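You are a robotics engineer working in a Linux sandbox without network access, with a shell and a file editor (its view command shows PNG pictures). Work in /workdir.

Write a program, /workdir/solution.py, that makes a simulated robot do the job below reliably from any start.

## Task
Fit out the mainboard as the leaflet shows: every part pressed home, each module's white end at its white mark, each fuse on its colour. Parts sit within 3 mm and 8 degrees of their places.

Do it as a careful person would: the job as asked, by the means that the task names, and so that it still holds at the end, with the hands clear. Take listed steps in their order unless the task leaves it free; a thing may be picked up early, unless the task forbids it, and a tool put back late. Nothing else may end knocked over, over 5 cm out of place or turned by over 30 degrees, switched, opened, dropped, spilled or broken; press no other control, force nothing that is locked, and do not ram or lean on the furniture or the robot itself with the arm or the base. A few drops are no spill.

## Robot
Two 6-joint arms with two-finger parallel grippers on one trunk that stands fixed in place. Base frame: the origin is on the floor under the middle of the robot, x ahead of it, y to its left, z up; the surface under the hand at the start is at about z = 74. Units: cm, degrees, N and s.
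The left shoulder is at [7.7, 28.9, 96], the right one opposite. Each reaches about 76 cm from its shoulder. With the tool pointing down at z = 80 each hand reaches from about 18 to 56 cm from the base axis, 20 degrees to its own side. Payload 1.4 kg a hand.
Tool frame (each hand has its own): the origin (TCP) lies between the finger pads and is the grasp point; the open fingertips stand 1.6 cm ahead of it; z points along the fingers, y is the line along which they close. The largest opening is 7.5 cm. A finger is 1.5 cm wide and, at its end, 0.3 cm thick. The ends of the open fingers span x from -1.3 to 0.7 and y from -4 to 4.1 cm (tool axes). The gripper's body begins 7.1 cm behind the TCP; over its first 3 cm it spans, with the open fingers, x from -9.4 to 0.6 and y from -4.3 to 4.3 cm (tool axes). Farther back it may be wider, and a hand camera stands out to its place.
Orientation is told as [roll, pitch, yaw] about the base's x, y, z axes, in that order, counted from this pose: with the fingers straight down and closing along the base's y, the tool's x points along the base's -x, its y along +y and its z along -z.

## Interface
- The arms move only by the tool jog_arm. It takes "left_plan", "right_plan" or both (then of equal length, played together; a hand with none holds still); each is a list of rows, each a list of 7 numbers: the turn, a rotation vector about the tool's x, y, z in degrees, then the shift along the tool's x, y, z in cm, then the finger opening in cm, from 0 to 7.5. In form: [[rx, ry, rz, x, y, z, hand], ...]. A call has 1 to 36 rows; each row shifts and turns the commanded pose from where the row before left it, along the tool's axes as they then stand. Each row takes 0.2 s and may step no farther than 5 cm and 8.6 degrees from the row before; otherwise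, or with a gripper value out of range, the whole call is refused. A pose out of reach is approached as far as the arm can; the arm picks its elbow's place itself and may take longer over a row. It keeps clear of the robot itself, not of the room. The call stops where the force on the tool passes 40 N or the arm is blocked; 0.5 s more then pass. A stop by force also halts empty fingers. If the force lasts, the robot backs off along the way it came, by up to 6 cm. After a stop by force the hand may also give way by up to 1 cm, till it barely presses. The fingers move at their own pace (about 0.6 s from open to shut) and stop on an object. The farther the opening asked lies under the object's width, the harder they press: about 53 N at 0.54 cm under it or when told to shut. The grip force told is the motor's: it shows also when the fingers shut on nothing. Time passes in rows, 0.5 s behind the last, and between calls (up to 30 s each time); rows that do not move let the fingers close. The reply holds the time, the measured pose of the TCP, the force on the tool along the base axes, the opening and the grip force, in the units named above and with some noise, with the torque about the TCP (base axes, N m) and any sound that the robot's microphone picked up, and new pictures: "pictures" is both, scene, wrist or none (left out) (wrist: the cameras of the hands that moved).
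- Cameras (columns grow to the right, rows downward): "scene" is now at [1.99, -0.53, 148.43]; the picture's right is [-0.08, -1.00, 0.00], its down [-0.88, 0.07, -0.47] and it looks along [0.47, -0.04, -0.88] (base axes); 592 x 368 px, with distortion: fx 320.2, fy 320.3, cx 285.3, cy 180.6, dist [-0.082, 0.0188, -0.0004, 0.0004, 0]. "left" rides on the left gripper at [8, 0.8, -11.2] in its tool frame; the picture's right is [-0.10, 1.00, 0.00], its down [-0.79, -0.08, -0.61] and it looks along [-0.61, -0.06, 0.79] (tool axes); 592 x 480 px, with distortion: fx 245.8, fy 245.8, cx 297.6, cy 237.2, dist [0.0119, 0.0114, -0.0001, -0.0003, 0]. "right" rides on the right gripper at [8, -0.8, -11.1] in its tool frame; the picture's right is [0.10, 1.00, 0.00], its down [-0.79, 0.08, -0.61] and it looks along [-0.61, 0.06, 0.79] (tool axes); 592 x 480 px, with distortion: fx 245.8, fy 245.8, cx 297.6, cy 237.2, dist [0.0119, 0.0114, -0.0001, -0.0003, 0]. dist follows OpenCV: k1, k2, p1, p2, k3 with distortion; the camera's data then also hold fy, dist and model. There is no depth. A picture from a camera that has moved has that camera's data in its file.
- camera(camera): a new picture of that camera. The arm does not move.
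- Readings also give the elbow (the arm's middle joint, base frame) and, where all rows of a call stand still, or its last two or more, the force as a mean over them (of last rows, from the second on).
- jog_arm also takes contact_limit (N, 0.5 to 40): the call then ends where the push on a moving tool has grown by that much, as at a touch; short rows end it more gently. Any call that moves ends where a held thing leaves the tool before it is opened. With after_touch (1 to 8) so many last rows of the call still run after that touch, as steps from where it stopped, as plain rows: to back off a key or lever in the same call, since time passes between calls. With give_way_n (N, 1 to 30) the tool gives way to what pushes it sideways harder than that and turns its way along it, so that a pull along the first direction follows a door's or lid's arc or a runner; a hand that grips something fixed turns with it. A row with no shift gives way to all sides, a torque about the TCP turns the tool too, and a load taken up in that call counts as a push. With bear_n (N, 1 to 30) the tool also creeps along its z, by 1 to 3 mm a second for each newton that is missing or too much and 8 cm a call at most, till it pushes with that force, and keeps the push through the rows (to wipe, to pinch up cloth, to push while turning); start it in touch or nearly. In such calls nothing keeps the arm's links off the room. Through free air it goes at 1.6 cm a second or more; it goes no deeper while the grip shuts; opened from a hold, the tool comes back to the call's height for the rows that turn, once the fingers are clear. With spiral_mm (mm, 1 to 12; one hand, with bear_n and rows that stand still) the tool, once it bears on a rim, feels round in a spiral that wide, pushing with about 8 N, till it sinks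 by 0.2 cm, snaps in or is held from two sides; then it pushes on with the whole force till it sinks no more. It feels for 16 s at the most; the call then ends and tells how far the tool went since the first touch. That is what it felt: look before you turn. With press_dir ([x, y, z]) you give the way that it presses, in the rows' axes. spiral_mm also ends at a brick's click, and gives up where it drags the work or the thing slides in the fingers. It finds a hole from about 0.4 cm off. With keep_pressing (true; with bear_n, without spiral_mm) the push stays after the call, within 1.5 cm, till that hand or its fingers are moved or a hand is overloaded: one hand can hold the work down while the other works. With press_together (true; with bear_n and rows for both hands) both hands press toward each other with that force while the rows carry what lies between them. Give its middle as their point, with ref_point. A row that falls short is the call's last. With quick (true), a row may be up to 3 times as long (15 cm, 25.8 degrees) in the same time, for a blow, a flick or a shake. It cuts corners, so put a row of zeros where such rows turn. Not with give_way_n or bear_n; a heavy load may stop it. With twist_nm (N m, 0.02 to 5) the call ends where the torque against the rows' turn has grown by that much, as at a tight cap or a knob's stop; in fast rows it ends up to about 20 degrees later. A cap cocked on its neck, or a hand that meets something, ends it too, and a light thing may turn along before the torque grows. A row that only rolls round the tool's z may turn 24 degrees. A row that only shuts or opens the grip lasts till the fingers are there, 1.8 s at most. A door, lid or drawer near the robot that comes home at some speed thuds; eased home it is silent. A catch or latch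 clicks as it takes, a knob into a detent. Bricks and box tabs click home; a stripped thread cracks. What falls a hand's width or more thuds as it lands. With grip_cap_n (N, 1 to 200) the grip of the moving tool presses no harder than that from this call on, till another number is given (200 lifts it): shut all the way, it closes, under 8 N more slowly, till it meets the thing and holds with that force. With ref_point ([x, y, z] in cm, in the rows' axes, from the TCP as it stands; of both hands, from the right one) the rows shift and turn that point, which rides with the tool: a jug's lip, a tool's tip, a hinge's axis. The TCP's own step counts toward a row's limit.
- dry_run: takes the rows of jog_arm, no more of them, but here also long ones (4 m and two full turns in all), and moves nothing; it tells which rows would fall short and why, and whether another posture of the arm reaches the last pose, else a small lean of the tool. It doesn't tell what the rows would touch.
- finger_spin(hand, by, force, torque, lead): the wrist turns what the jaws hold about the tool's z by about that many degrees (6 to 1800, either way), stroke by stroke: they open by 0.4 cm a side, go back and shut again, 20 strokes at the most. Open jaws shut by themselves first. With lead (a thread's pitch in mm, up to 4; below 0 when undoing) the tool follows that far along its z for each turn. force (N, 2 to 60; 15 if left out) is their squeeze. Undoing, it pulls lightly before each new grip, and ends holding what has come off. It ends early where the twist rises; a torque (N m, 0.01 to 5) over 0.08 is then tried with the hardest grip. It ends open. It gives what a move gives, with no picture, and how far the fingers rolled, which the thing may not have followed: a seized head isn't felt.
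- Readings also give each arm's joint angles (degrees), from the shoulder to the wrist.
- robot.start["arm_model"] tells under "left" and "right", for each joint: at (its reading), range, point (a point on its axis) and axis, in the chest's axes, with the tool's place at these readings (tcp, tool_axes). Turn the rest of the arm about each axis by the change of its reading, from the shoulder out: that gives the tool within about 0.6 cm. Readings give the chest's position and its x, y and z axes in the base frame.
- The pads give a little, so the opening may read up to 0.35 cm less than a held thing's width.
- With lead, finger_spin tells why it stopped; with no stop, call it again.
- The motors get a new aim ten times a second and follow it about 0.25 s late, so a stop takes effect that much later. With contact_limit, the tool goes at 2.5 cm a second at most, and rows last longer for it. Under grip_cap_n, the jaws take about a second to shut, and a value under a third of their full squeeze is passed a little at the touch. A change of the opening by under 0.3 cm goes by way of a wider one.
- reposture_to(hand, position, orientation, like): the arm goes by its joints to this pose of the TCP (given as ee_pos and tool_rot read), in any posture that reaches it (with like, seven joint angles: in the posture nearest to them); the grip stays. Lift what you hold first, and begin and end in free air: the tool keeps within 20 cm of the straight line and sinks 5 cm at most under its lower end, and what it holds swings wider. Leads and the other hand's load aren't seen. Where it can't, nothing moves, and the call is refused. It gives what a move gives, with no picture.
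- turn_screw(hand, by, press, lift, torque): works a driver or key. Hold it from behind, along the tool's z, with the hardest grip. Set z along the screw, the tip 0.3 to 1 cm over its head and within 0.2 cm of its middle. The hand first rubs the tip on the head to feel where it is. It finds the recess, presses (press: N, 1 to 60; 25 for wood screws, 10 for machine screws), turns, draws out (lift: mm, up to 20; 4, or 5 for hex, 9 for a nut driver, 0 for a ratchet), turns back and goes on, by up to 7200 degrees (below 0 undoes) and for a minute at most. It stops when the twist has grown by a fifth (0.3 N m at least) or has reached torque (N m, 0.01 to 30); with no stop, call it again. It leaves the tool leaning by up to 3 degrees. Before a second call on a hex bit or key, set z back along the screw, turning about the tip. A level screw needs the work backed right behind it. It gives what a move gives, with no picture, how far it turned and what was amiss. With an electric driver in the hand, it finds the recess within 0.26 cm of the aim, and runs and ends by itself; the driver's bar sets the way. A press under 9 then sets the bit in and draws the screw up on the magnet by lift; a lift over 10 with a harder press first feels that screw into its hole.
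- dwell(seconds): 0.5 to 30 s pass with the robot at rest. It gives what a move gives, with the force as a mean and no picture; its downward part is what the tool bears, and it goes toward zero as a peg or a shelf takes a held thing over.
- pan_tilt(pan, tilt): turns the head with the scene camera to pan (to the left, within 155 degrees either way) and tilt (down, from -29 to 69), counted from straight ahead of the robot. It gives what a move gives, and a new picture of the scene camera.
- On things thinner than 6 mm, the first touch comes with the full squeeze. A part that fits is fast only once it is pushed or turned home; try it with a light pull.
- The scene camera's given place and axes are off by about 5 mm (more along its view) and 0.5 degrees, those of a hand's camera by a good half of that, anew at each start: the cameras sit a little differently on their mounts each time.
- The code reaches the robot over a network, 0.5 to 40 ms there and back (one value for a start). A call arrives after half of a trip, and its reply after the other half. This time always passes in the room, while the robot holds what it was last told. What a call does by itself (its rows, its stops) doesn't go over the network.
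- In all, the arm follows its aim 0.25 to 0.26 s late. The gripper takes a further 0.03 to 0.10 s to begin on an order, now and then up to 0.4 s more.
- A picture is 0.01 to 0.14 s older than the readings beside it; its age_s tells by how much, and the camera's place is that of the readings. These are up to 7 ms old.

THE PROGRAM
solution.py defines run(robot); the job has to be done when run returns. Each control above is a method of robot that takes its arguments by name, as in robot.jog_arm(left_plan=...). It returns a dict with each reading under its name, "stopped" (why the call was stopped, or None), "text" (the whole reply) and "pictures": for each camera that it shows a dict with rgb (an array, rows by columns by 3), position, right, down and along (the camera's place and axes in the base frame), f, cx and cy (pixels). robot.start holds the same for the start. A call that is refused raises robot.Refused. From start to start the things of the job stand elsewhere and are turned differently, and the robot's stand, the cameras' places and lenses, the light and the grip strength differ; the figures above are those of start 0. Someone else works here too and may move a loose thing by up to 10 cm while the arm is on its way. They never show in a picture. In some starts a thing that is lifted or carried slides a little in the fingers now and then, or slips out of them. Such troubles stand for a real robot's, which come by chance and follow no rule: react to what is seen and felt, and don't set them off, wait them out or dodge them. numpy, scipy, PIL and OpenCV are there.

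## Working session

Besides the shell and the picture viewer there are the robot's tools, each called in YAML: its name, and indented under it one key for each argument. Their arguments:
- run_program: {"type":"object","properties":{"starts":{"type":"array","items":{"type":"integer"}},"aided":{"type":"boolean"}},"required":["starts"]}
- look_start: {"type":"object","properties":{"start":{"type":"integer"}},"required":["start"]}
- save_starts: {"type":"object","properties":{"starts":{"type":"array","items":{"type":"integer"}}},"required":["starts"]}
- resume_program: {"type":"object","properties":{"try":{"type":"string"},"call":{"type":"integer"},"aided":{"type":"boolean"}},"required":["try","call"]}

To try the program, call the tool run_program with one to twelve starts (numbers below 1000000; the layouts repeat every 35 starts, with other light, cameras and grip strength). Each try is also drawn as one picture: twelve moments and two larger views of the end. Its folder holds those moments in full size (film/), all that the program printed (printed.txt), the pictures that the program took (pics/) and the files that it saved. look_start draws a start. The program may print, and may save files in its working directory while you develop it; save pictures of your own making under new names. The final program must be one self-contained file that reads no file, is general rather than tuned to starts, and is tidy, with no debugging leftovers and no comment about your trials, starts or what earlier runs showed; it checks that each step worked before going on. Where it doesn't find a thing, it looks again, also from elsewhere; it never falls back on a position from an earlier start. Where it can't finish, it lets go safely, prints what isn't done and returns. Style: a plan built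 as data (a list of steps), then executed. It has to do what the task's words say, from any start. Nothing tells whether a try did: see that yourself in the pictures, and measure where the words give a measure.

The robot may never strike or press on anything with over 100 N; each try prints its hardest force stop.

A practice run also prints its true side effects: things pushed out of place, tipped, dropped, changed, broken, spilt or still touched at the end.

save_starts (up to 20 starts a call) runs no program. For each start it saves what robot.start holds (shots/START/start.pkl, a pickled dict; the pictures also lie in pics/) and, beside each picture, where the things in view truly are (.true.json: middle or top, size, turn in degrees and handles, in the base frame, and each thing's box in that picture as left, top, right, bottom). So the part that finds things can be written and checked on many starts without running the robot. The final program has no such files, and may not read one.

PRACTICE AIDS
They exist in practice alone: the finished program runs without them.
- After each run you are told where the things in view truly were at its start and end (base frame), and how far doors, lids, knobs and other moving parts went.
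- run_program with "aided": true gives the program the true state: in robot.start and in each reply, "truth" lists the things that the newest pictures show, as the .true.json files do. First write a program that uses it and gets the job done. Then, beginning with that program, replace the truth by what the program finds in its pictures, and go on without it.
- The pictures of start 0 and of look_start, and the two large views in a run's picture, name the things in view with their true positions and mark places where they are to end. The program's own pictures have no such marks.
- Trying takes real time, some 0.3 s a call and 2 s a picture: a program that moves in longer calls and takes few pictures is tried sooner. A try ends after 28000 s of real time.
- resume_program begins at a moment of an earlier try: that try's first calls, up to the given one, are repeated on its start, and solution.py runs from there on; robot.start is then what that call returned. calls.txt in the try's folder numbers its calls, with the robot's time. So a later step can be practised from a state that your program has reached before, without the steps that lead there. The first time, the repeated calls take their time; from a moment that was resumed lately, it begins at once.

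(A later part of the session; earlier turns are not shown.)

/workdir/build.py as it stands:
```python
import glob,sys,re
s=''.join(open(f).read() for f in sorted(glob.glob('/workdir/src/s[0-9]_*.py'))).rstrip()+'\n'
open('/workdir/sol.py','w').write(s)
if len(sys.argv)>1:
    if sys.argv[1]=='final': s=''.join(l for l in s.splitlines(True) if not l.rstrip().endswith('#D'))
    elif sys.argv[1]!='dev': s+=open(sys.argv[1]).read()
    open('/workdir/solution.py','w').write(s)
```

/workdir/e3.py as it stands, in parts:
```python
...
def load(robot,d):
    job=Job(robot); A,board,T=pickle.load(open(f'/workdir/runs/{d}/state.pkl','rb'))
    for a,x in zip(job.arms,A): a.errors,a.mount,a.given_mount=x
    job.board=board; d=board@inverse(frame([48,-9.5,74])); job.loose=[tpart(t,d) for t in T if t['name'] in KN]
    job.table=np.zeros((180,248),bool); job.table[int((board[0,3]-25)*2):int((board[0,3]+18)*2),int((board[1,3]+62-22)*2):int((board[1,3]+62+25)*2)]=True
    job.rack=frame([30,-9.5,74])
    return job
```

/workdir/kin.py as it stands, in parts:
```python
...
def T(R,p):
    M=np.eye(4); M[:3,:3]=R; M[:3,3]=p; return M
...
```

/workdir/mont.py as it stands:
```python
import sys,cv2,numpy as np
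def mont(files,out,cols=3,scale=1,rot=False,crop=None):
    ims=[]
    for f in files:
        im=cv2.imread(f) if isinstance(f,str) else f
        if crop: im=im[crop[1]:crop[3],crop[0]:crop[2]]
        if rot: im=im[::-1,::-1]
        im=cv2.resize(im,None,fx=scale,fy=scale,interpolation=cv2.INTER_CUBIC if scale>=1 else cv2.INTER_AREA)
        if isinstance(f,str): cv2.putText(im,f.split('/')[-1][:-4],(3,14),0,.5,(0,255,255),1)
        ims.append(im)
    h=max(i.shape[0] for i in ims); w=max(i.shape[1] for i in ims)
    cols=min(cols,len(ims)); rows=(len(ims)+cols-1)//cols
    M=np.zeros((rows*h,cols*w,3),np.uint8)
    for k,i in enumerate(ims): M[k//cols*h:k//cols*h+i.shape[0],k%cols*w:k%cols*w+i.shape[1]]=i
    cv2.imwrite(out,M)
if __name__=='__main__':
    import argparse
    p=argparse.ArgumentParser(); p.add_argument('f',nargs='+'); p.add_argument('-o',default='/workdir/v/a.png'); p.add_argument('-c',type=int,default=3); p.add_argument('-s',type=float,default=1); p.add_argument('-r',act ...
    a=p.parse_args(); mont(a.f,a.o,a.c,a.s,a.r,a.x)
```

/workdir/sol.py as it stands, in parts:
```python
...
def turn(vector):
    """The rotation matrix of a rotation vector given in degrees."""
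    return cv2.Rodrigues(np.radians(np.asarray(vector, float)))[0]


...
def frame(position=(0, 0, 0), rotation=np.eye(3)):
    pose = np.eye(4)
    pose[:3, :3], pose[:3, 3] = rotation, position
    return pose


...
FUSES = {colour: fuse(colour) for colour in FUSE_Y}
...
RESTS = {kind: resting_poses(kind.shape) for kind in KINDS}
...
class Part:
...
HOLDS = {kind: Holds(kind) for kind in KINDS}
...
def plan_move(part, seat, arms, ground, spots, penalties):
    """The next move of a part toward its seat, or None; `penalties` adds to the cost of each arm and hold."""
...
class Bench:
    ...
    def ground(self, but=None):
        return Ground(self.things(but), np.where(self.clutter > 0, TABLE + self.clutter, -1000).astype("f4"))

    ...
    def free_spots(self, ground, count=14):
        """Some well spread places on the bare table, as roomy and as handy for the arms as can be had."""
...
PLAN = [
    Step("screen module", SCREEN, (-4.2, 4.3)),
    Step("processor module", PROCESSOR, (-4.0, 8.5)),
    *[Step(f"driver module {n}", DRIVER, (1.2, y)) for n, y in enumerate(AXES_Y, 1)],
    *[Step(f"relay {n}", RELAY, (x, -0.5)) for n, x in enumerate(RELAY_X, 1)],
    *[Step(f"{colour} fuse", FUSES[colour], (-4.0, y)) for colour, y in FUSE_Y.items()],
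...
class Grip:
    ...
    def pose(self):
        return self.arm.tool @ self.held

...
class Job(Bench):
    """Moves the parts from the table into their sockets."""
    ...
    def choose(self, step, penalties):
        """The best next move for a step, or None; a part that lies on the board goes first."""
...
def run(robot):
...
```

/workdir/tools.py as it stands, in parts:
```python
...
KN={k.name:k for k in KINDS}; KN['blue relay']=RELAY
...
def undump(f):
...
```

```bash
cd /workdir && cat dbg.py tools.py sn.py st.py tr.py t5.py a6.py fuses.py | cut -c1-260; ls runs | tail -30; du -sh runs; df -h /workdir | tail -1
```

```text
import numpy as np,pickle,cv2,os,time,sys
np.set_printoptions(precision=2,suppress=True,linewidth=220)
OUT=None; N=[0]; T0=time.time(); LAST={}; SN=[0]; ON=[False]
def P(*a):
    global OUT
    if not ON[0]: return
    if OUT is None: OUT=open('out.txt','a')
    print(f'[{N[0]}]',*[f'{x:.2f}' if isinstance(x,(float,np.floating)) else x for x in a],file=OUT,flush=True)
class Rec:
    def __init__(s,r):
        s.r=r; s.start=r.start; s.Refused=r.Refused; s.f=open('log.txt','a'); LAST.update(r.start); ON[0]=True; N[0]=0; SN[0]=0
        global OUT; OUT=None
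        os.makedirs('snap',exist_ok=True)
    def __getattr__(s,name):
        def call(**k):
            t=time.time(); r=getattr(s.r,name)(**k); N[0]+=1; LAST.update(r)
            h='left' if 'left_plan' in k or k.get('camera')=='left' else 'right'
            extra=[l for l in r['text'].split('\n') if l.split(':')[0] not in r and 'allow a turn' not in l]
            pl=k.get(h+'_plan'); o={a:b for a,b in k.items() if 'plan' not in a and a!='pictures'}
            if name=='jog_arm': print(N[0],h[0],len(pl),np.sum(pl,0)[:6],'g%.2f'%pl[-1][6],o,'->',r[h+'_ee_pos'],r[h+'_tool_rot'],'F',r[h+'_ft_force'],'g',r[h+'_finger_gap'],r[h+'_finger_force'],r['stopped'],'t',r['time'],'%.1fs'%(time.time()-t),extra,file=s.f
            else: print(N[0],name,o,'t',r.get('time'),'%.1fs'%(time.time()-t),file=s.f,flush=True)
            if name=='jog_arm' and (o or r['stopped'] or extra): P('   call',o,r['stopped'],extra,'F',r[h+'_ft_force'])
            return r
        return call
def snap(G,v,things,txt='',half=None,n=300):
    if not ON[0]: return
    shape,pose=things[0]; c,z=v.project(G['carry'](pose,shape.middle)); h=half or max(shape.radius*1.6,3.0)*v.f/z; S=n/2/h
    M=np.array([[S,0,n/2-S*c[0]],[0,S,n/2-S*c[1]]]); im=cv2.warpAffine(v.rgb,M,(n,n),flags=cv2.INTER_CUBIC); im=((np.clip(im,0,255)/255)**.7*255).astype('u1')[:,:,::-1].copy()
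    for i,(shape,pose) in enumerate(things):
        e=G['find_edges'](v,shape,pose,things[:i]+things[i+1:],2)
        for u,o,w in zip(v.project(G['carry'](pose,shape.edge_points[e.index]))[0],e.offset,e.weight):
            p=M@[*u,1]; cv2.circle(im,(int(p[0]*8),int(p[1]*8)),5,(0,255,0) if w>0 and abs(o)<.7 else (255,0,255),-1,cv2.LINE_AA,3)
    if v.own_hand: im=im[::-1,::-1].copy()
    txt=f'{N[0]} {txt}'; cv2.putText(im,txt,(2,13),0,.42,(0,0,0),3); cv2.putText(im,txt,(2,13),0,.42,(255,255,255),1)
    SN[0]+=1; cv2.imwrite(f'snap/{N[0]:04d}_{SN[0]:03d}.png',im)
def dump(name,obj):
    if not ON[0]: return
    def enc(o):
        t=type(o).__name__
        if t=='View': return dict(view=1,rgb=cv2.imencode('.png',np.clip(o.rgb*.8+.5,0,255).astype('u1'))[1],pose=o.pose,f=o.f,centre=o.centre,size=o.size,own_hand=enc(o.own_hand),covered=np.packbits(o.covered))
        if t=='Shape': return dict(shape=1,paints=o.paints,corners=o.corners)
        if t in('list','tuple'): return [enc(x) for x in o]
        return o
    pickle.dump(enc(obj),open(f'snap/{N[0]:04d}_{name}.pkl','wb'))
def true_near(p):
    T=LAST.get('truth') or []
    if not T: return None
    t=min(T,key=lambda t:np.linalg.norm(np.array(t['centre'])-p)); return t['name'],t['centre'],t['yaw'],t['tilt']
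from sol import *
import pickle,json,time
from mont import mont
from kin import rpy
np.set_printoptions(precision=2,suppress=True,linewidth=200)
def campose(c): return frame(c['position'],squared_up(np.array([c['right'],c['down'],c['along']]).T))
def show(v,shape,pose,others=(),n=230,half=None,R=2,txt=''):
    e=find_edges(v,shape,pose,others,R); c,z=v.project(carry(pose,shape.middle)); h=half or shape.radius*1.4*v.f/z; S=n/2/h
    M=np.array([[S,0,n/2-S*c[0]],[0,S,n/2-S*c[1]]]); im=cv2.warpAffine(v.rgb,M,(n,n),flags=cv2.INTER_CUBIC); im=((np.clip(im,0,255)/255)**.7*255).astype('u1')[:,:,::-1].copy()
    for u,o,w in zip(v.project(carry(pose,shape.edge_points[e.index]))[0],e.offset,e.weight):
        p=M@[*u,1]; cv2.circle(im,(int(p[0]*8),int(p[1]*8)),6,(0,255,0) if w>0 and abs(o)<.7 else (255,0,255),-1,cv2.LINE_AA,3)
    if v.own_hand: im=im[::-1,::-1].copy()
    cv2.putText(im,txt,(2,13),0,.42,(0,0,0),3); cv2.putText(im,txt,(2,13),0,.42,(255,255,255),1); return im
def truth(s):
    T={}
    for c in['scene','left','right']:
        for t in json.load(open(f'/workdir/shots/{s}/pics/000_{c}.true.json'))['things']: T[tuple(t['centre'])]=t
    return list(T.values())
KN={k.name:k for k in KINDS}; KN['blue relay']=RELAY

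SH={}
def undump(f):
    def dec(o):
        if isinstance(o,dict) and 'view' in o:
            v=View.__new__(View); v.rgb=cv2.imdecode(o['rgb'],1).astype('f4')/.8; v.pose,v.f,v.centre,v.size=o['pose'],o['f'],o['centre'],o['size']
            v.own_hand=dec(o['own_hand']); v.covered=np.unpackbits(o['covered']).reshape(v.rgb.shape[:2])>0; return v
        if isinstance(o,dict) and 'shape' in o:
            if len(o['paints'])==len(BOARD.paints): return BOARD
            k=o['corners'].tobytes()+o['paints'].tobytes()
            if k not in SH: SH[k]=Shape(list(zip(o['paints'],o['corners'])),2)
            return SH[k]
        if isinstance(o,list): return [dec(x) for x in o]
        return o
    return dec(pickle.load(open(f,'rb')))
def bench(run):
    s=int(run.split('start')[1]); import glob
    class R: start=pickle.load(open(f'/workdir/shots/{s%35}/start.pkl','rb'))
    job=Job(R); views,more,job.board,job.extent,job.clutter,A=undump(sorted(glob.glob(f'/workdir/runs/{run}/snap/*survey.pkl'))[0])
    for a,x in zip(job.arms,A): a.errors,a.mount,a.given_mount=x
    return job,views,more
def pic(v): 
    im=np.clip(v.rgb,0,255).astype('u1')[:,:,::-1].copy(); return im[::-1,::-1].copy() if v.own_hand else im
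def hmap(job):
    im=cv2.applyColorMap((np.sqrt(job.clutter/16)*255).astype('u1'),cv2.COLORMAP_JET); im[~job.extent]=0; return cv2.resize(im[::-1,::-1],None,fx=3,fy=3,interpolation=cv2.INTER_NEAREST)
def rebal(vs):
    for v in vs: v.balance()
def bench2(run,k=0):
    s=int(run.split('start')[1]); import glob
    class R: start=pickle.load(open(f'/workdir/shots/{s%35}/start.pkl','rb'))
    job=Job(R); views,_,job.board,job.extent,job.clutter,A,c,r,job.seated,job.rack,L=undump(sorted(glob.glob(f'/workdir/runs/{run}/snap/*survey.pkl'))[k])
    job.loose=[Part(KN[n],p) for n,p in L]; job.inland=job.extent
    for a,x in zip(job.arms,A): a.errors,a.mount,a.given_mount=x
    return job,views,np.array(c),r
import sys,glob,cv2,numpy as np
from mont import mont
run=sys.argv[1]; ims=[]; size=250
for a in sys.argv[2:]:
    if a.startswith('s='): size=int(a[2:]); continue
    lo,hi=(map(int,a.split('-')) if '-' in a else (int(a),)*2)
    ims+=[f for f in sorted(glob.glob(f'runs/{run}/snap/*.png')) if lo<=int(f.split('/')[-1][:4])<=hi]
mont([cv2.resize(cv2.imread(f),(size,size),interpolation=cv2.INTER_AREA) for f in ims],'v/a.png',1500//size)
import sys,glob,re
for d in sorted(glob.glob(f'/workdir/runs/{sys.argv[1]}_start*'),key=lambda d:int(d.split('start')[1])):
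    L=open(d+'/out.txt').read().split('\n')
    T=[l for l in L if '!!!!!' in l]
    print(d.split('/')[-1],'calls',L[-2].split()[0],'moves',sum('=====' in l for l in L),'pecks',sum('gauge off' in l for l in L),'pushes',sum('PUSHED' in l for l in L),'inspections',sum('seated?' in l for l in L),'troubles',len(T))
    for l in T[:int(sys.argv[2]) if len(sys.argv)>2 else 6]: print('    ',l[:150].replace('!!!!! ',''))
import re,sys
run=sys.argv[1]; pat=sys.argv[2] if len(sys.argv)>2 else ''
import glob
for d in sorted(glob.glob(f'/workdir/runs/{run}*' if 'start' not in run else f'/workdir/runs/{run}'),key=lambda d:int(d.split('start')[1])):
    L=open(d+'/out.txt').read().split('\n'); o=''
    for l in L:
        if '=====' in l:
            m=re.search(r'\[(\d+)\] ===== (.*) (left|right) axis (\d) tilt (\S+)',l); o+=f'\n[{m[1]}] {m[2]} {m[3][0].upper()}{"xy"[int(m[4])]}{float(m[5]):.0f}: '
        m=re.search(r'gauge off \[(.*?)\] F (\S+) (.*)',l)
        if m:
            v=[float(x) for x in m.group(1).split()]
            if v[2]<1.6: o+='(%d %d %d)'%tuple(round(100*x) for x in v[:3])
        if 'PUSHED' in l: o+='P '
        if 'seated?' in l: o+='S'
        if '!!!' in l: o+='!!'
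    print(d.split('/')[-1]); print('\n'.join(x for x in o.split('\n') if '(' in x and re.search(pat,x)))
from tools import *
import sys,collections
from multiprocessing import Pool
def tpart(t):
    k=KN[t['name']]; R=turn(Z*(t['yaw']+90))
    if t['tilt']>45: return Part(k,frame([*t['centre'][:2],74],R)@max(RESTS[k],key=lambda r:r[2,1]))
    return Part(k,frame([*t['centre'][:2],74],R))
BP=pickle.load(open('BP.pkl','rb'))
def one(s):
    class R: start=pickle.load(open(f'shots/{s}/start.pkl','rb'))
    job=Job(R); job.board=board=frame([*BP[s],74])
    job.loose=[tpart(t) for t in truth(s) if t['name'] in KN]; o=f'{s} {board[:2,3].round()} '; t0=time.time()
    job.extent[int((board[0,3]-27)*2):int((board[0,3]+18)*2),int((board[1,3]+62-22)*2):int((board[1,3]+62+25)*2)]=True
    job.inland=job.extent&(job.PLACES[...,0]>20)
    for st in PLAN:
        k=st.kind; c=[p for p in job.loose if p.kind is k]
        if not c: continue
        p=c[0]; g=job.ground(p); spots=job.free_spots(g); o+=k.name[0]+':'
        for i in range(5):
            m=plan_move(p,board@st.seat,job.arms,g,spots,np.zeros((2,240)))
            if not m: o+='FAIL'+str(p.middle[:2].round()); break
            o+=m.arm.side[0].upper()+'xy'[HOLDS[k].axes[m.hold]]+('' if m.style is STYLES[0] else str(tuple(vars(m.style).values())).replace(' ','')); T=(m.seat if m.stop is None else m.stop)@HOLDS[k].tools[m.hold]
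            if m.stop is None: o+='%d'%round(np.degrees(np.arctan2(T[2,0],-T[2,2])))+('' if m.arm.angles(T)[2]>42 else 'e%d'%m.arm.angles(T)[2]); break
            p.pose=m.stop
        o+=' '; job.loose.remove(p); job.seated.append((k.shape,st.seat))
    return o+'%.0fs'%(time.time()-t0)
for o in Pool(2).imap(one,[int(a) for a in sys.argv[1:]] or range(35)): print(o,flush=True)
from tools import *
ims=[]
for s in range(35):
    st=pickle.load(open(f'shots/{s}/start.pkl','rb'))
    for t in truth(s):
        if 'fuse' in t['name'] and (abs(t['tilt']-87)>1.5 or t['centre'][2]>74.35):
            p=np.array(t['centre']); vs=[View(c,campose(c)) for c in st['pictures'].values()]
            vs=[v for v in vs if v.holds(v.project(p)[0],10) and v.project(p)[1]>3]
            v=min(vs,key=lambda v:norm(v.eye-p)/v.f); u,z=v.project(p); h=int(5*v.f/z)
            im=cv2.getRectSubPix(np.clip(v.rgb,0,255).astype('u1')[:,:,::-1].copy(),(2*h,2*h),tuple(map(float,u))); im=cv2.resize(im,(250,250),interpolation=cv2.INTER_CUBIC)
            if v.size[1]>400: im=im[::-1,::-1].copy()
            cv2.putText(im,f"{s} {t['name'][0]} {t['centre']} t{t['tilt']}",(2,13),0,.42,(0,0,0),1); ims.append(im)
mont(ims,'v/a.png',6)
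PLAN[:] = PLAN[9:12]
024_start20
024_start22
024_start4
025_start0
025_start2
025_start22
025_start3
026_start0
026_start2
026_start22
026_start3
027_start3
028_start3
029_start3
030_start3
031_start0
031_start11
031_start17
031_start2
031_start22
031_start3
032_start22
033_start1
033_start11
033_start12
033_start2
033_start20
033_start22
033_start29
033_start30
4.5G	runs
/dev/vda        252G  6.4G   75G   8% /
```

```bash
cd /workdir && python3 build.py && python3 a6.py && grep -h '=====\|!!!!!' runs/033_start1/out.txt | cut -c1-200 | head -40
```

```text
[49] ===== red fuse right axis 0 tilt 8.36 [29.38  1.95 74.27] 0.88 (0.8, 0, 0, 0) cost 6.61 stop [25.25 -1.79]
[62] !!!!! red fuse something new lies in the way
[78] ===== red fuse right axis 0 tilt -45.22 [26.53 -1.64 74.26] 0.91 (0.8, 0, 0, 0) cost 3.98 stop None
[119] ===== blue fuse right axis 0 tilt -10.19 [ 28.9  -11.71  74.24] 0.98 (0.8, 0, 0, 0) cost 5.83 stop [25.25 -1.79]
[135] ===== blue fuse right axis 0 tilt -44.79 [25.22 -2.67 74.24] 1.00 (0.8, 0, 0, 0) cost 3.19 stop None
[192] !!!!! blue fuse the blue fuse does not enter its socket
[208] ===== blue fuse right axis 0 tilt -45.88 [25.21 -2.28 74.25] 0.97 (0.8, 0, 0, 0) cost 5.90 stop None
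[238] ===== yellow fuse right axis 0 tilt 29.55 [22.    3.4  74.47] 0.77 (0.8, 30, 0, 0.3) cost 18.78 stop [ 55.75 -17.29]
[240] ===== yellow fuse right axis 0 tilt 23.58 [21.69  3.65 74.49] 0.77 (0.8, 75, 0, 0) cost 18.78 stop [25.42 -8.35]
[251] !!!!! yellow fuse the yellow fuse is not in the hand
[263] ===== yellow fuse right axis 0 tilt 17.48 [21.25  4.15 74.33] 0.81 (0.8, -60, 0, 0) cost 18.46 stop [25.25 -1.79]
[266] ===== yellow fuse left axis 0 tilt -46.21 [21.26  4.1  74.43] 0.81 (0.8, -60, 0, 0.15) cost 19.48 stop [30.75  7.21]
[271] ===== yellow fuse right axis 0 tilt 21.45 [21.77  4.14 74.27] 0.81 (0.8, -75, 0, 0) cost 17.04 stop [25.25 -2.29]
[275] ===== yellow fuse right axis 0 tilt -7.28 [21.18  4.12 74.73] 0.81 (0.28, 0, 0, 0) cost 15.43 stop [25.25 -1.79]
[277] ===== yellow fuse right axis 0 tilt 18.17 [21.3   4.06 74.29] 0.81 (0.8, -75, 0, 0.3) cost 18.99 stop [25.25 -2.29]
[279] ===== yellow fuse right axis 0 tilt 10.12 [21.24  4.1  74.46] 0.81 (0.8, -60, 0, 0.15) cost 20.98 stop [25.25 -2.29]
[288] !!!!! yellow fuse the fingers do not get down beside the yellow fuse
[301] ===== yellow fuse left axis 0 tilt 18.11 [21.21  4.03 74.37] 0.77 (0.8, -60, 0, 0.3) cost 18.57 stop [42.58 20.73]
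[312] !!!!! yellow fuse the yellow fuse is not in the hand
[323] ===== yellow fuse left axis 0 tilt 27.94 [20.67  4.87 74.26] 0.81 (0.8, 60, 0.5, 0.15) cost 17.85 stop [31.08  7.15]
[325] ===== yellow fuse left axis 0 tilt 21.79 [20.54  4.59 74.24] 0.81 (0.8, 75, 0, 0) cost 16.96 stop [31.08  7.15]
[327] ===== yellow fuse left axis 0 tilt 21.83 [20.53  4.59 74.26] 0.81 (0.8, 75, 0.5, 0.15) cost 16.71 stop [31.08  7.15]
[342] ===== yellow fuse right axis 0 tilt -9.21 [30.83  5.56 74.24] 1.00 (0.8, -15, 0, 0) cost 9.38 stop [ 35.37 -14.48]
[347] !!!!! yellow fuse the yellow fuse is no longer where it was
[413] !!!!! yellow fuse the yellow fuse is not in its socket
[479] !!!!! sits wrongly [-0.43  0.36 -1.26 -1.47 -2.61 -1.02]
[491] !!!!! yellow fuse the yellow fuse is not in its socket
[553] !!!!! sits wrongly [-0.17  0.64 -0.8  -4.85  5.17 -0.24]
[568] !!!!! sits wrongly [ -0.39   0.42  -0.74 -20.06  -6.95   2.14]
[568] ===== yellow fuse right axis 0 tilt -33.58 [39.68 -6.92 75.46] 0.62 (0.8, -30, 0, 0.3) cost 17.18 stop [ 55.75 -17.79]
[571] !!!!! yellow fuse the yellow fuse is no longer where it was
[639] !!!!! sits wrongly [-0.44  0.32 -1.27 -3.64 -1.47 -0.57]
[653] !!!!! yellow fuse the yellow fuse is not in its socket
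[721] !!!!! sits wrongly [-0.39  0.34 -1.29 -2.94 -5.15 -0.83]
[737] !!!!! sits wrongly [-0.09  0.65 -0.72 -8.74 -0.33  0.36]
```

View /workdir/v/a.png

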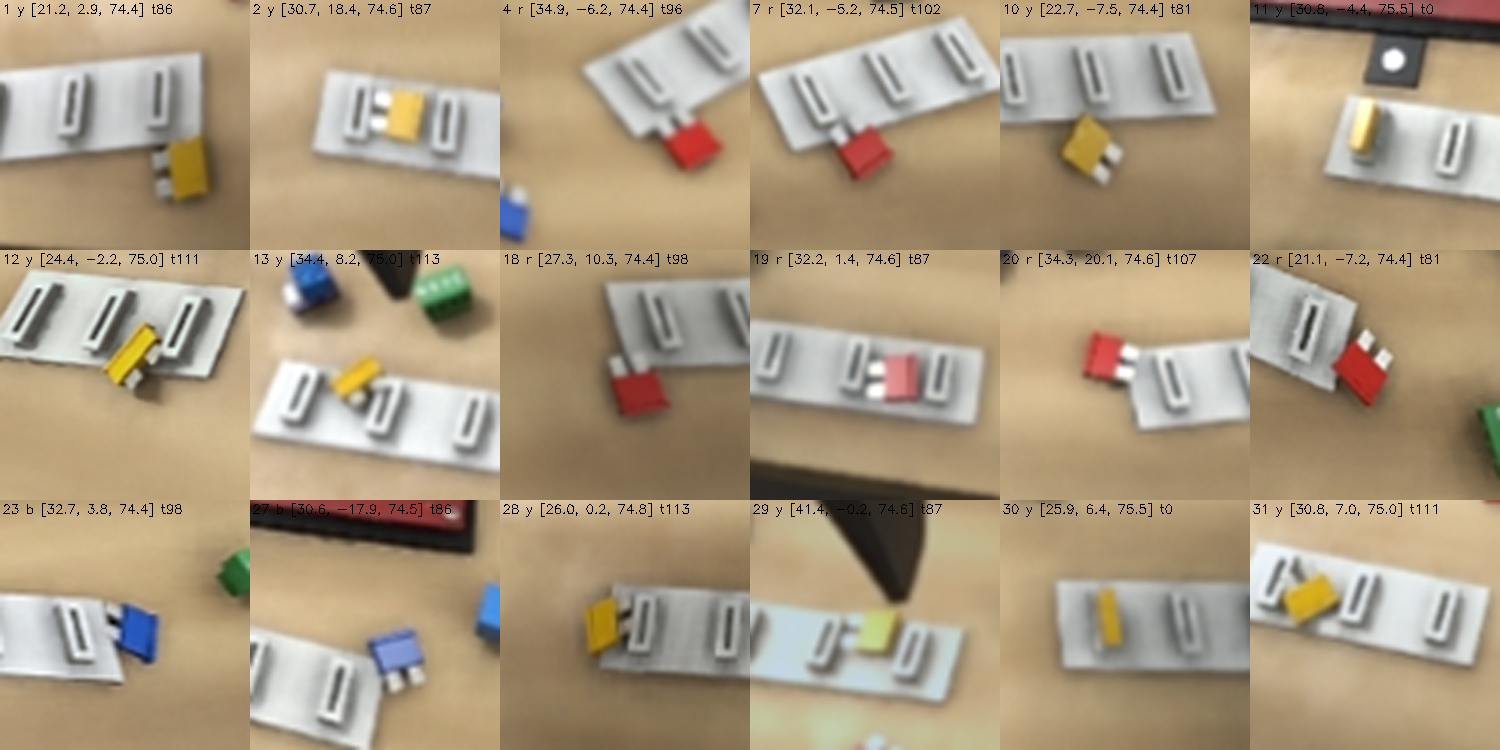

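```bash
cd /workdir && awk -F'[][]' '$2>=45 && $2<=150' runs/033_start22/out.txt | grep -v 'board\|travel' | cut -c1-220 | head -70; python3 sn.py 033_start22 45-150; ls runs/033_start22/snap | head -60 | tr '\n' ' '
```

```text
[49] racks [0.6  0.83 1.   0.95 0.11 0.59 0.21 0.11 0.96 0.99 0.1  0.31 0.33 0.1  0.92 0.16 0.04] [[23.3, -1.2], [23.1, -1.4], [23.1, -1.4]]
[49] seed [ 39.48 -12.83] 144 3 ('relay', array([ 39.48, -12.93,  74.99]), np.float64(0.99))
[49] seed [20.73 -6.66] 504 3 ('red fuse', array([20.77, -6.89, 74.11]), np.float64(0.9))
[49] seed [ 18.61 -11.87] 12 3 ('terminal plug', array([ 18.59, -11.73,  75.09]), np.float64(0.85))
[49] seed [33.8  36.08] 12 2 ('terminal plug', array([34.01, 36.16, 75.01]), np.float64(0.42))
[49] seed [41.17 35.91] 60 2 ('yellow fuse', array([40.88, 35.58, 74.23]), np.float64(0.24))
[49] seed [25.95 -9.98] 144 3 ('blue fuse', array([ 26.41, -10.12,  74.04]), np.float64(0.99))
[49] seed [47.44 21.3 ] 144 1 ('driver module', array([47.15, 21.38, 75.2 ]), np.float64(0.83))
[49] seed [26.51 18.  ] 144 3 ('driver module', array([26.22, 17.94, 75.07]), np.float64(0.79))
[49] seed [ 26.01 -13.52] 12 3 ('terminal plug', array([ 25.51, -13.81,  74.91]), np.float64(0.86))
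[49] seed [ 45.76 -13.52] 12 3 ('terminal plug', array([ 45.78, -13.62,  74.77]), np.float64(0.85))
[49] seed [34.02 36.36] 12 2 ('terminal plug', array([34.31, 35.86, 74.97]), np.float64(0.43))
[49] seed [51.28 20.47] 12 1 ('terminal plug', array([50.92, 20.4 , 74.94]), np.float64(0.86))
[49] seed [23.79 28.43] 144 3 ('driver module', array([23.91, 28.13, 75.08]), np.float64(0.77))
[49] seed [33.16 18.68] 144 3 ('driver module', array([32.89, 18.48, 75.07]), np.float64(0.79))
[49] seed [23.68  8.53] 144 3 ('driver module', array([23.97,  8.24, 75.02]), np.float64(0.84))
[49] seed [47.77 29.62] 144 3 ('processor module', array([46.73, 29.98, 74.35]), np.float64(0.9))
[49] seed [ 32.26 -15.23] 144 3 ('relay', array([ 31.94, -15.22,  74.93]), np.float64(1.0))
[49] seed [41.07 36.35] 60 2 ('yellow fuse', array([40.71, 36.96, 74.65]), np.float64(0.26))
[49] seed [ 33.15 -23.66] 60 3 ('yellow fuse', array([ 32.84, -24.24,  74.32]), np.float64(0.48))
[49] seed [ 47.92 -20.31] 12 3 ('terminal plug', array([ 48.22, -20.47,  74.92]), np.float64(0.88))
[49] seed [ 39.66 -26.09] 144 2 ('processor module', array([ 39.2 , -27.89,  74.58]), np.float64(0.43))
[49] seed [ 39.67 -26.97] 144 2 ('processor module', array([ 39.17, -27.88,  74.6 ]), np.float64(0.43))
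[49] seed [18.47  8.08] 60 3 ('yellow fuse', array([18.61,  8.32, 74.35]), np.float64(0.82))
[49] seed [34.26 36.88] 144 2 ('relay', array([34.25, 36.36, 75.13]), np.float64(0.29))
[49] seed [34.75 36.62] 144 2 ('relay', array([34.26, 36.26, 75.16]), np.float64(0.29))
[49] seed [51.68 12.38] 144 3 ('screen module', array([52.51, 11.1 , 74.49]), np.float64(0.86))
[49] seed [ 25.06 -27.48] 60 1 None
[49] ===== red fuse right axis 0 tilt 27.51 [20.76 -6.91 74.41] 0.90 (0.5, 15, 0, 0.3) cost 23.12 stop [ 48.75 -26.79]
[52]   rack 0.99 143 [-0.1   0.03 -0.07  0.52 -0.09  0.48] 0.97
[52] hover 0.85 0.85 [-0.06  0.18 -0.08 -0.02 -0.13  0.26] [(0.85, [51.0, -87.0, -112.0])]
[52] ===== red fuse right axis 0 tilt 33.40 [20.7  -6.74 74.48] 0.90 (0.8, 0, 0.5, 0.3) cost 23.52 stop [ 48.75 -26.79]
[54]   rack 1.00 144 [ 0.14 -0.06 -0.06  0.24  0.01 -0.3 ] 0.98
[54] hover 0.86 0.86 [ 0.11 -0.07 -0.1  -0.04 -0.11  0.28] [(0.86, [51.0, -87.0, -111.0])]
[54] ===== red fuse right axis 0 tilt 27.29 [20.81 -6.81 74.38] 0.90 (0.8, 0, 1, 0.3) cost 23.87 stop [ 48.75 -26.79]
[56]   rack 1.00 146 [-0.06  0.06 -0.01  0.12  0.05  0.26] 0.98
[56] hover 0.86 0.86 [-0.04  0.05 -0.06  0.   -0.16 -0.63] [(0.86, [51.0, -87.0, -112.0])]
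[58]   rack 1.00 137 [-0.07  0.1  -0.15  0.07 -0.06  0.08] 0.90
[58] look [0.86 0.86] [-0.05  0.09 -0.24 -0.2  -0.24  0.06] tips over foot 2.09 F 0.20 off [ 0.26  0.04  1.7   0.68 -0.57  0.21]
[60]   rack 0.95 132 [-0.    0.02 -0.03  0.06 -0.01 -0.03] 0.92
[60] look [0.85 0.85] [ 0.01  0.02 -0.05 -0.09 -0.26 -0.21] tips over foot 0.60 F 4.40 off [ 0.01 -0.05  0.22  0.3   0.23  0.02]
[62]    call {} stopped in row 3 (right hand): the held thing left the tool; the commanded pose is now the measured one [] F [0.8, 0.3, 0.5]
[63] !!!!! red fuse stopped in row 3 (right hand): the held thing left the tool; the commanded pose is now the measured one
[64] scan 4 cover [0.64 0.93 1.   1.  ]
[72] racks [0.94 0.93 0.95 0.82] [[23.0, -1.1], [23.2, -1.1], [23.0, -1.0]]
[72] seed [ 25.94 -10.1 ] 60 3 ('blue fuse', array([26.27, -9.96, 74.14]), np.float64(0.98))
[72] seed [20.39 -6.  ] 504 3 ('red fuse', array([20.37, -6.16, 74.21]), np.float64(0.91))
[72] ===== red fuse right axis 0 tilt 30.97 [20.37 -6.2  74.41] 0.91 (0.5, 15, 0.5, 0.3) cost 29.63 stop [ 48.75 -26.79]
[74]   rack 0.99 144 [ 0.15 -0.2  -0.01  0.37 -0.13 -0.45] 0.98
[74] hover 0.87 0.87 [ 0.06  0.03 -0.07 -0.   -0.03 -0.26] [(0.87, [44.0, -90.0, -120.0])]
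[74] ===== red fuse left axis 0 tilt 18.94 [20.44 -6.18 74.44] 0.91 (0.8, 45, 0, 0.3) cost 27.50 stop [35.25 24.79]
[77]   rack 1.00 138 [ 0.   -0.15  0.11 -0.2   0.05  0.25] 0.91
[77] hover 0.89 0.89 [ 0.04 -0.18  0.01 -0.1  -0.2   0.01] [(0.89, [44.0, -90.0, -120.0])]
[79]   rack 0.99 110 [-0.16 -0.08 -0.03 -0.19  0.01 -0.21] 0.71
[79] look [0.75 0.76] [-0.17 -0.06 -0.01 -0.41  0.09 -0.58] tips over foot 1.71 F 0.60 off [0.25 0.19 1.18 0.94 0.49 0.91]
[84]   rack 0.94 103 [ 0.01 -0.02  0.01 -0.12  0.1  -0.01] 0.73
[84] look [0.69 0.69] [ 0.01 -0.01  0.   -0.36  0.06  0.1 ] tips over foot 0.74 F 3.40 off [ 0.   -0.08  0.22  0.14  0.31 -0.26]
[87]   left behind? 0.60 0.15
[87]   rack 0.99 135 [ 0.58 -0.13  0.03  0.1  -0.03 -0.92] 0.93
[90] set down 7.20 [ 0.04  0.09 -0.22  0.29  0.02 -0.04]
[93] ===== red fuse left axis 0 tilt -3.21 [34.79 25.97 74.24] 1.00 (0.8, 0, 0, 0) cost 11.55 stop [30.42 29.23]
[95] hover None 0.53 [ 1.06  0.07  0.6  36.65 83.77 36.28] [(0.53, [-70.0, -66.0, -74.0]), (0.51, [61.0, -71.0, 63.0])]
[95] !!!!! red fuse the red fuse is no longer where it was
[95] scan 5 cover [0.87 1.   1.   1.  ]
[105] racks [] []
[105] seed [33.84 35.9 ] 0 3 []
[105] seed [41.06 35.9 ] 60 3 ('yellow fuse', array([40.99, 35.69, 74.39]), np.float64(0.29))
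[105] seed [34.02 36.38] 0 3 []
[105] seed [40.99 36.44] 60 3 ('yellow fuse', array([41.84, 36.19, 74.88]), np.float64(0.38))
[105] seed [35.34 26.69] 60 3 ('red fuse', array([35.16, 26.39, 74.83]), np.float64(0.77))
0049_state.pkl 0049_survey.pkl 0052_001.png 0052_hover.pkl 0052_state.pkl 0054_002.png 0054_hover.pkl 0054_state.pkl 0056_003.png 0056_hover.pkl 0058_004.png 0058_look.pkl 0060_005.png 0060_look.pkl 0063_state.pkl 0072_state.pkl 0072_survey.pkl 0074_006.png 0074_hover.pkl 0074_state.pkl 0077_007.png 0077_hover.pkl 0079_008.png 0079_look.pkl 0084_009.png 0084_look.pkl 0087_010.png 0087_held.pkl 0093_state.pkl 0095_011.png 0095_hover.pkl 0095_state.pkl 0105_state.pkl 0105_survey.pkl 0111_state.pkl 0111_survey.pkl 0117_state.pkl 0117_survey.pkl 0123_state.pkl 0123_survey.pkl 0131_state.pkl 0131_survey.pkl 0139_state.pkl 0139_survey.pkl 0145_state.pkl 0145_survey.pkl 0150_012.png 0150_013.png 0150_seated.pkl 0150_state.pkl 0156_state.pkl 0156_survey.pkl 0159_014.png 0159_hover.pkl 0159_state.pkl 0169_survey.pkl 0190_state.pkl 0190_survey.pkl 0198_state.pkl 0198_survey.pkl 
```

View /workdir/v/a.png

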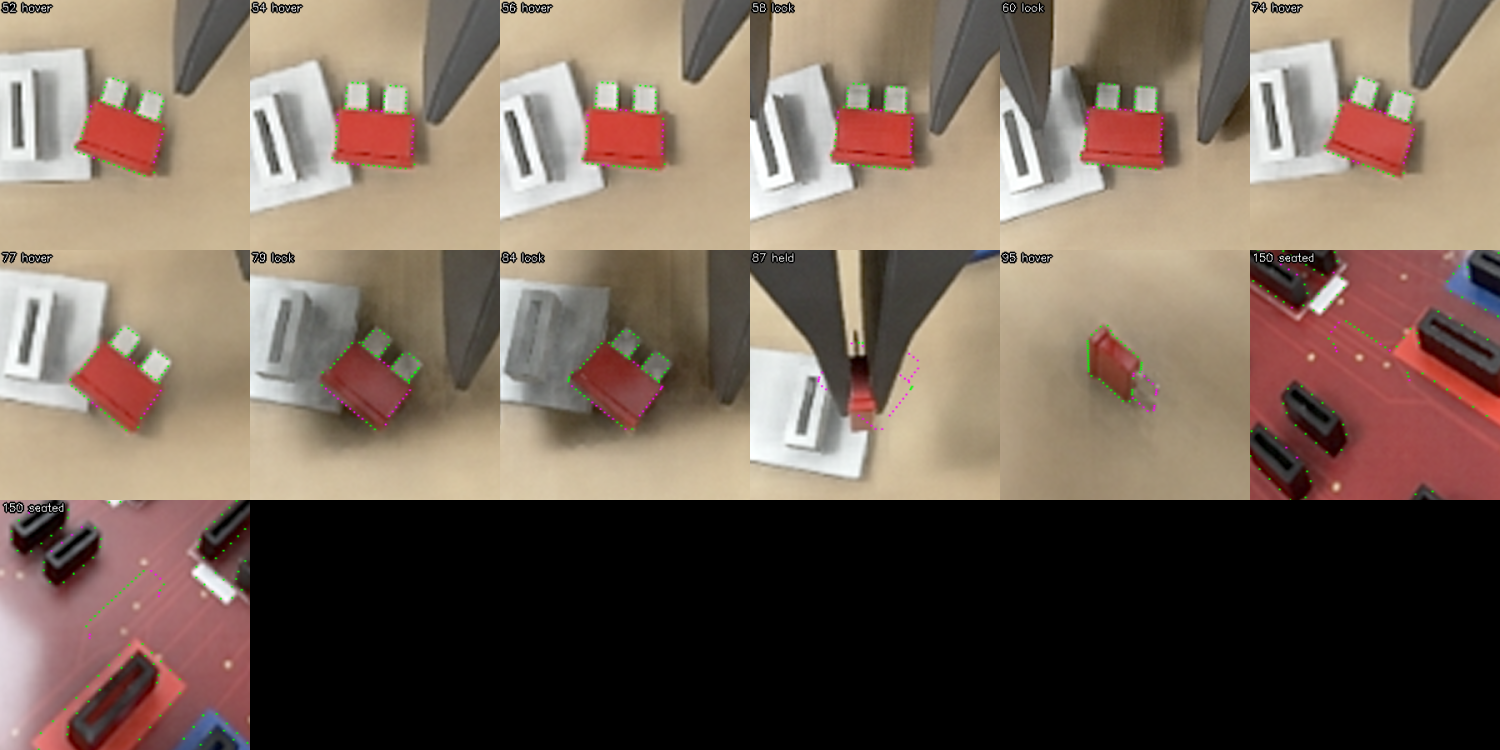

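```bash
cd /workdir && awk -F'[][]' '$2>=105 && $2<=200' runs/033_start22/out.txt | grep -v 'board\|travel' | cut -c1-200 | head -50
cat >> tools.py <<'E'
def state(run,call):
    s=int(run.split('start')[1])
    class R: start=pickle.load(open(f'/workdir/shots/{s%35}/start.pkl','rb'))
    job=Job(R); V,n,L,A,busy,grip,pen=undump(f'/workdir/runs/{run}/snap/{call:04d}_state.pkl')
    vars(job).update(V); job.loose=[Part(KN[k],p,q,a) for k,p,q,a in L]
    for a,x in zip(job.arms,A): a.errors,a.mount,a.given_mount,a.opening=x
    return job,n,pen
E
cat > b1.py <<'E'
from tools import *
job,n,pen=state('033_start22',105)
for p in job.loose: print(p.kind.name,p.middle,p.quality,p.pose[2,:3])
print([r[2,:3] for r in RESTS[FUSES['red']]])
m=job.choose(PLAN[9],pen); print(m and (m.cost,m.style,m.stop))
E
python3 b1.py
```

```text
[105] racks [] []
[105] seed [33.84 35.9 ] 0 3 []
[105] seed [41.06 35.9 ] 60 3 ('yellow fuse', array([40.99, 35.69, 74.39]), np.float64(0.29))
[105] seed [34.02 36.38] 0 3 []
[105] seed [40.99 36.44] 60 3 ('yellow fuse', array([41.84, 36.19, 74.88]), np.float64(0.38))
[105] seed [35.34 26.69] 60 3 ('red fuse', array([35.16, 26.39, 74.83]), np.float64(0.77))
[105] seed [34.52 37.01] 60 2 ('blue fuse', array([33.79, 36.81, 74.98]), np.float64(0.18))
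[105] seed [34.62 36.71] 60 3 ('blue fuse', array([33.81, 36.76, 74.94]), np.float64(0.16))
[105] scan 3 cover [1. 1. 1. 1.]
[111] racks [] []
[111] seed [35.07 26.42] 60 2 ('red fuse', array([35.16, 26.35, 74.82]), np.float64(0.62))
[111] scan 3 cover [0.88 0.97 1.   1.  ]
[117] racks [] []
[117] seed [35.28 26.4 ] 60 2 ('red fuse', array([35.18, 26.33, 74.74]), np.float64(0.62))
[117] seed [35.51 27.06] 60 2 ('red fuse', array([35.17, 26.33, 74.76]), np.float64(0.62))
[117] scan 3 cover [0.8  0.95 1.   1.  ]
[123] racks [] []
[123] seed [35.25 26.99] 60 2 ('red fuse', array([35.26, 26.39, 74.75]), np.float64(0.71))
[123] scan 4 cover [1. 1. 1. 1.]
[131] racks [] []
[131] seed [35.33 26.89] 60 3 ('red fuse', array([35.2 , 26.32, 74.76]), np.float64(0.64))
[131] scan 4 cover [0.97 1.   1.   1.  ]
[139] racks [] []
[139] seed [35.62 26.8 ] 60 3 ('red fuse', array([35.32, 26.34, 74.7 ]), np.float64(0.66))
[139] scan 3 cover [0.9  0.93 1.   1.  ]
[145] racks [] []
[145] seed [35.61 26.93] 60 2 ('red fuse', array([35.27, 26.38, 74.76]), np.float64(0.6))
[145] seed [35.53 27.03] 60 2 ('red fuse', array([35.3 , 27.05, 74.79]), np.float64(0.53))
[150] seated? red fuse [0.43 0.36 0.53] [ 1.66  1.31 -1.43 -2.28 -0.85 -0.06] ('driver module', [24.0, 7.9, 75.1], 84.0, 0)
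[150] !!!!! sits wrongly [ 1.66  1.31 -1.43 -2.28 -0.85 -0.06]
[150] scan 3 cover [1. 1. 1. 1.]
[156] racks [0.05] []
[156] seed [36.96  2.13] 504 2 ('red fuse', array([37.24,  1.23, 75.21]), np.float64(0.65))
[156] seed [37.29 -1.  ] 504 2 ('red fuse', array([38.48, -0.24, 77.29]), np.float64(0.47))
[156] seed [37.13 -1.22] 504 2 ('red fuse', array([37.5 ,  0.44, 75.51]), np.float64(0.64))
[156] seed [34.24  5.31] 504 2 ('red fuse', array([33.64,  5.69, 77.4 ]), np.float64(0.5))
[156] ===== red fuse right axis 0 tilt -10.87 [37.01  1.41 75.68] 0.65 (0.5, 0, 0, 0.3) cost 21.96 stop [ 54.08 -24.35]
[159] hover 0.29 0.48 [  2.43  -1.69   0.49 -92.08   7.45 -13.03] [(0.48, [-5.0, -85.0, -28.0]), (0.42, [-5.0, 4.0, 10.0]), (0.42, [-5.0, -70.0, 22.0]), (0.39, [9.0, -64.0, 12.0])]
[159] !!!!! red fuse the red fuse is no longer where it was
[159] scan 5 cover [0.93 1.   1.   1.  ]
[169] racks [0.06 0.03 0.11] []
[169] seed [32.63  7.13] 504 3 ('red fuse', array([31.21,  7.34, 75.77]), np.float64(0.45))
[169] seed [31.7   2.11] 504 3 ('red fuse', array([31.64,  2.68, 76.25]), np.float64(0.51))
[169] seed [43.22 -4.03] 504 3 ('red fuse', array([43.12, -4.18, 75.62]), np.float64(0.45))
[169] seed [37.16 -1.35] 504 3 ('red fuse', array([37.1 , -1.33, 77.3 ]), np.float64(0.45))
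[169] seed [45.    0.93] 504 3 ('red fuse', array([44.52, -0.71, 75.32]), np.float64(0.48))
[169] seed [36.41  3.02] 504 3 ('red fuse', array([34.05,  2.54, 76.79]), np.float64(0.5))
[169] seed [42.52  1.52] 504 3 ('red fuse', array([41.12,  2.12, 76.44]), np.float64(0.57))
[169] seed [40.34  2.55] 504 3 ('red fuse', array([40.83,  2.6 , 76.44]), np.float64(0.51))
[169] seed [44.9  -3.85] 504 3 ('red fuse', array([42.82, -4.53, 74.99]), np.float64(0.55))
relay [ 39.47 -12.9   75.13] 0.9894340393345517 [ 0.01 -0.04  1.  ]
terminal plug [ 18.59 -11.73  75.04] 0.8454544556128333 [ 0.03 -0.    1.  ]
driver module [47.16 21.38 75.15] 0.8289768881887395 [-0.01  0.01  1.  ]
driver module [26.22 17.96 75.17] 0.7899754135614817 [-0.02 -0.01  1.  ]
terminal plug [ 25.48 -13.79  75.01] 0.8639211478227264 [-0.    0.01  1.  ]
terminal plug [ 45.69 -13.56  74.99] 0.8530042866505693 [-0.02  0.01  1.  ]
terminal plug [50.9  20.4  74.99] 0.8605646062664405 [0.01 0.   1.  ]
driver module [23.92 28.1  75.17] 0.7674959398953459 [-0.02 -0.01  1.  ]
driver module [32.86 18.5  75.16] 0.7878043009719186 [-0.02 -0.    1.  ]
driver module [23.99  8.18 75.16] 0.8439091378327982 [-0.01 -0.02  1.  ]
processor module [46.64 29.82 74.77] 0.9011891098888797 [-0.02  0.02  1.  ]
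relay [ 31.85 -15.17  75.1 ] 1.004735371645012 [ 0. -0.  1.]
terminal plug [ 48.18 -20.43  75.  ] 0.8764595852962742 [0.01 0.   1.  ]
yellow fuse [18.6   8.33 74.25] 0.8194352906937881 [0.01 1.   0.06]
screen module [52.41 11.2  74.69] 0.863161890985761 [-0. -0.  1.]
blue fuse [26.26 -9.98 74.24] 0.9776017704441319 [0.   1.   0.05]
red fuse [35.15 26.41 74.92] 0.7739263995488955 [1.   0.   0.06]
[array([1.  , 0.  , 0.06]), array([0.  , 1.  , 0.06]), array([ 0.  , -1.  ,  0.06]), array([-1.  ,  0.  ,  0.06]), array([-0.,  0., -1.])]
None
```

```bash
cd /workdir && cat > b2.py <<'E'
from tools import *
from multiprocessing import Pool
job,n,pen=state('033_start22',105)
job.loose=job.loose[:-1]
def one(a):
    st,ri=a; k=st.kind; r=RESTS[k][ri]; o=f'{k.name} {r[2,:3].round(2)} '; t0=time.time()
    for yaw,xy in ((0,(35,26)),(100,(36,-6)),(230,(35,26))):
        p=Part(k,frame([*xy,74],turn(Z*yaw))@r,awry=True); g=job.ground(p); spots=job.free_spots(g); o+=' | '
        for i in range(6):
            m=plan_move(p,job.board@st.seat,job.arms,g,spots,np.zeros((2,240)))
            if not m: o+='FAIL'; break
            tl=lambda T:round(np.degrees(np.arctan2(T[2,0],-T[2,2])))
            o+=m.arm.side[0].upper()+'xy'[m.axis]+('' if m.style.plain else '*')+'%d>%d '%(tl(m.tool),tl((m.seat if m.stop is None else m.stop)@HOLDS[k].tools[m.hold]))
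            if m.stop is None: break
            p.pose=m.stop
    return o+' %.0fs'%(time.time()-t0)
A=[(st,i) for st in (PLAN[0],PLAN[1],PLAN[4],PLAN[7],PLAN[9],PLAN[14]) for i in range(len(RESTS[st.kind]))]
for o in Pool(2).imap(one,A): print(o,flush=True)
E
timeout 570 python3 b2.py
```

```text
multiprocessing.pool.RemoteTraceback: 
"""
Traceback (most recent call last):
  File "/workdir/b2.py", line 6, in one
    st,ri=a; k=st.kind; r=RESTS[k][ri]; o=f'{k.name} {r[2,:3].round(2)} '; t0=time.time()
                          ~~~~~^^^
KeyError: Kind(name='screen module', shape=<sol.Shape object at 0x7f5950a382f0>, hue='blue', keyed=True, rim=2.1500000000000004, depth=0.6, grip=(0, 0, 0.92), widths=(2.8, 2.8), lowest=(0.45, 0.7))
"""

The above exception was the direct cause of the following exception:

Traceback (most recent call last):
  File "/workdir/b2.py", line 18, in <module>
    for o in Pool(2).imap(one,A): print(o,flush=True)
             ~~~~~~~~~~~~^^^^^^^
KeyError: Kind(name='screen module', shape=<sol.Shape object at 0x7f5950a382f0>, hue='blue', keyed=True, rim=2.1500000000000004, depth=0.6, grip=(0, 0, 0.92), widths=(2.8, 2.8), lowest=(0.45, 0.7))
```

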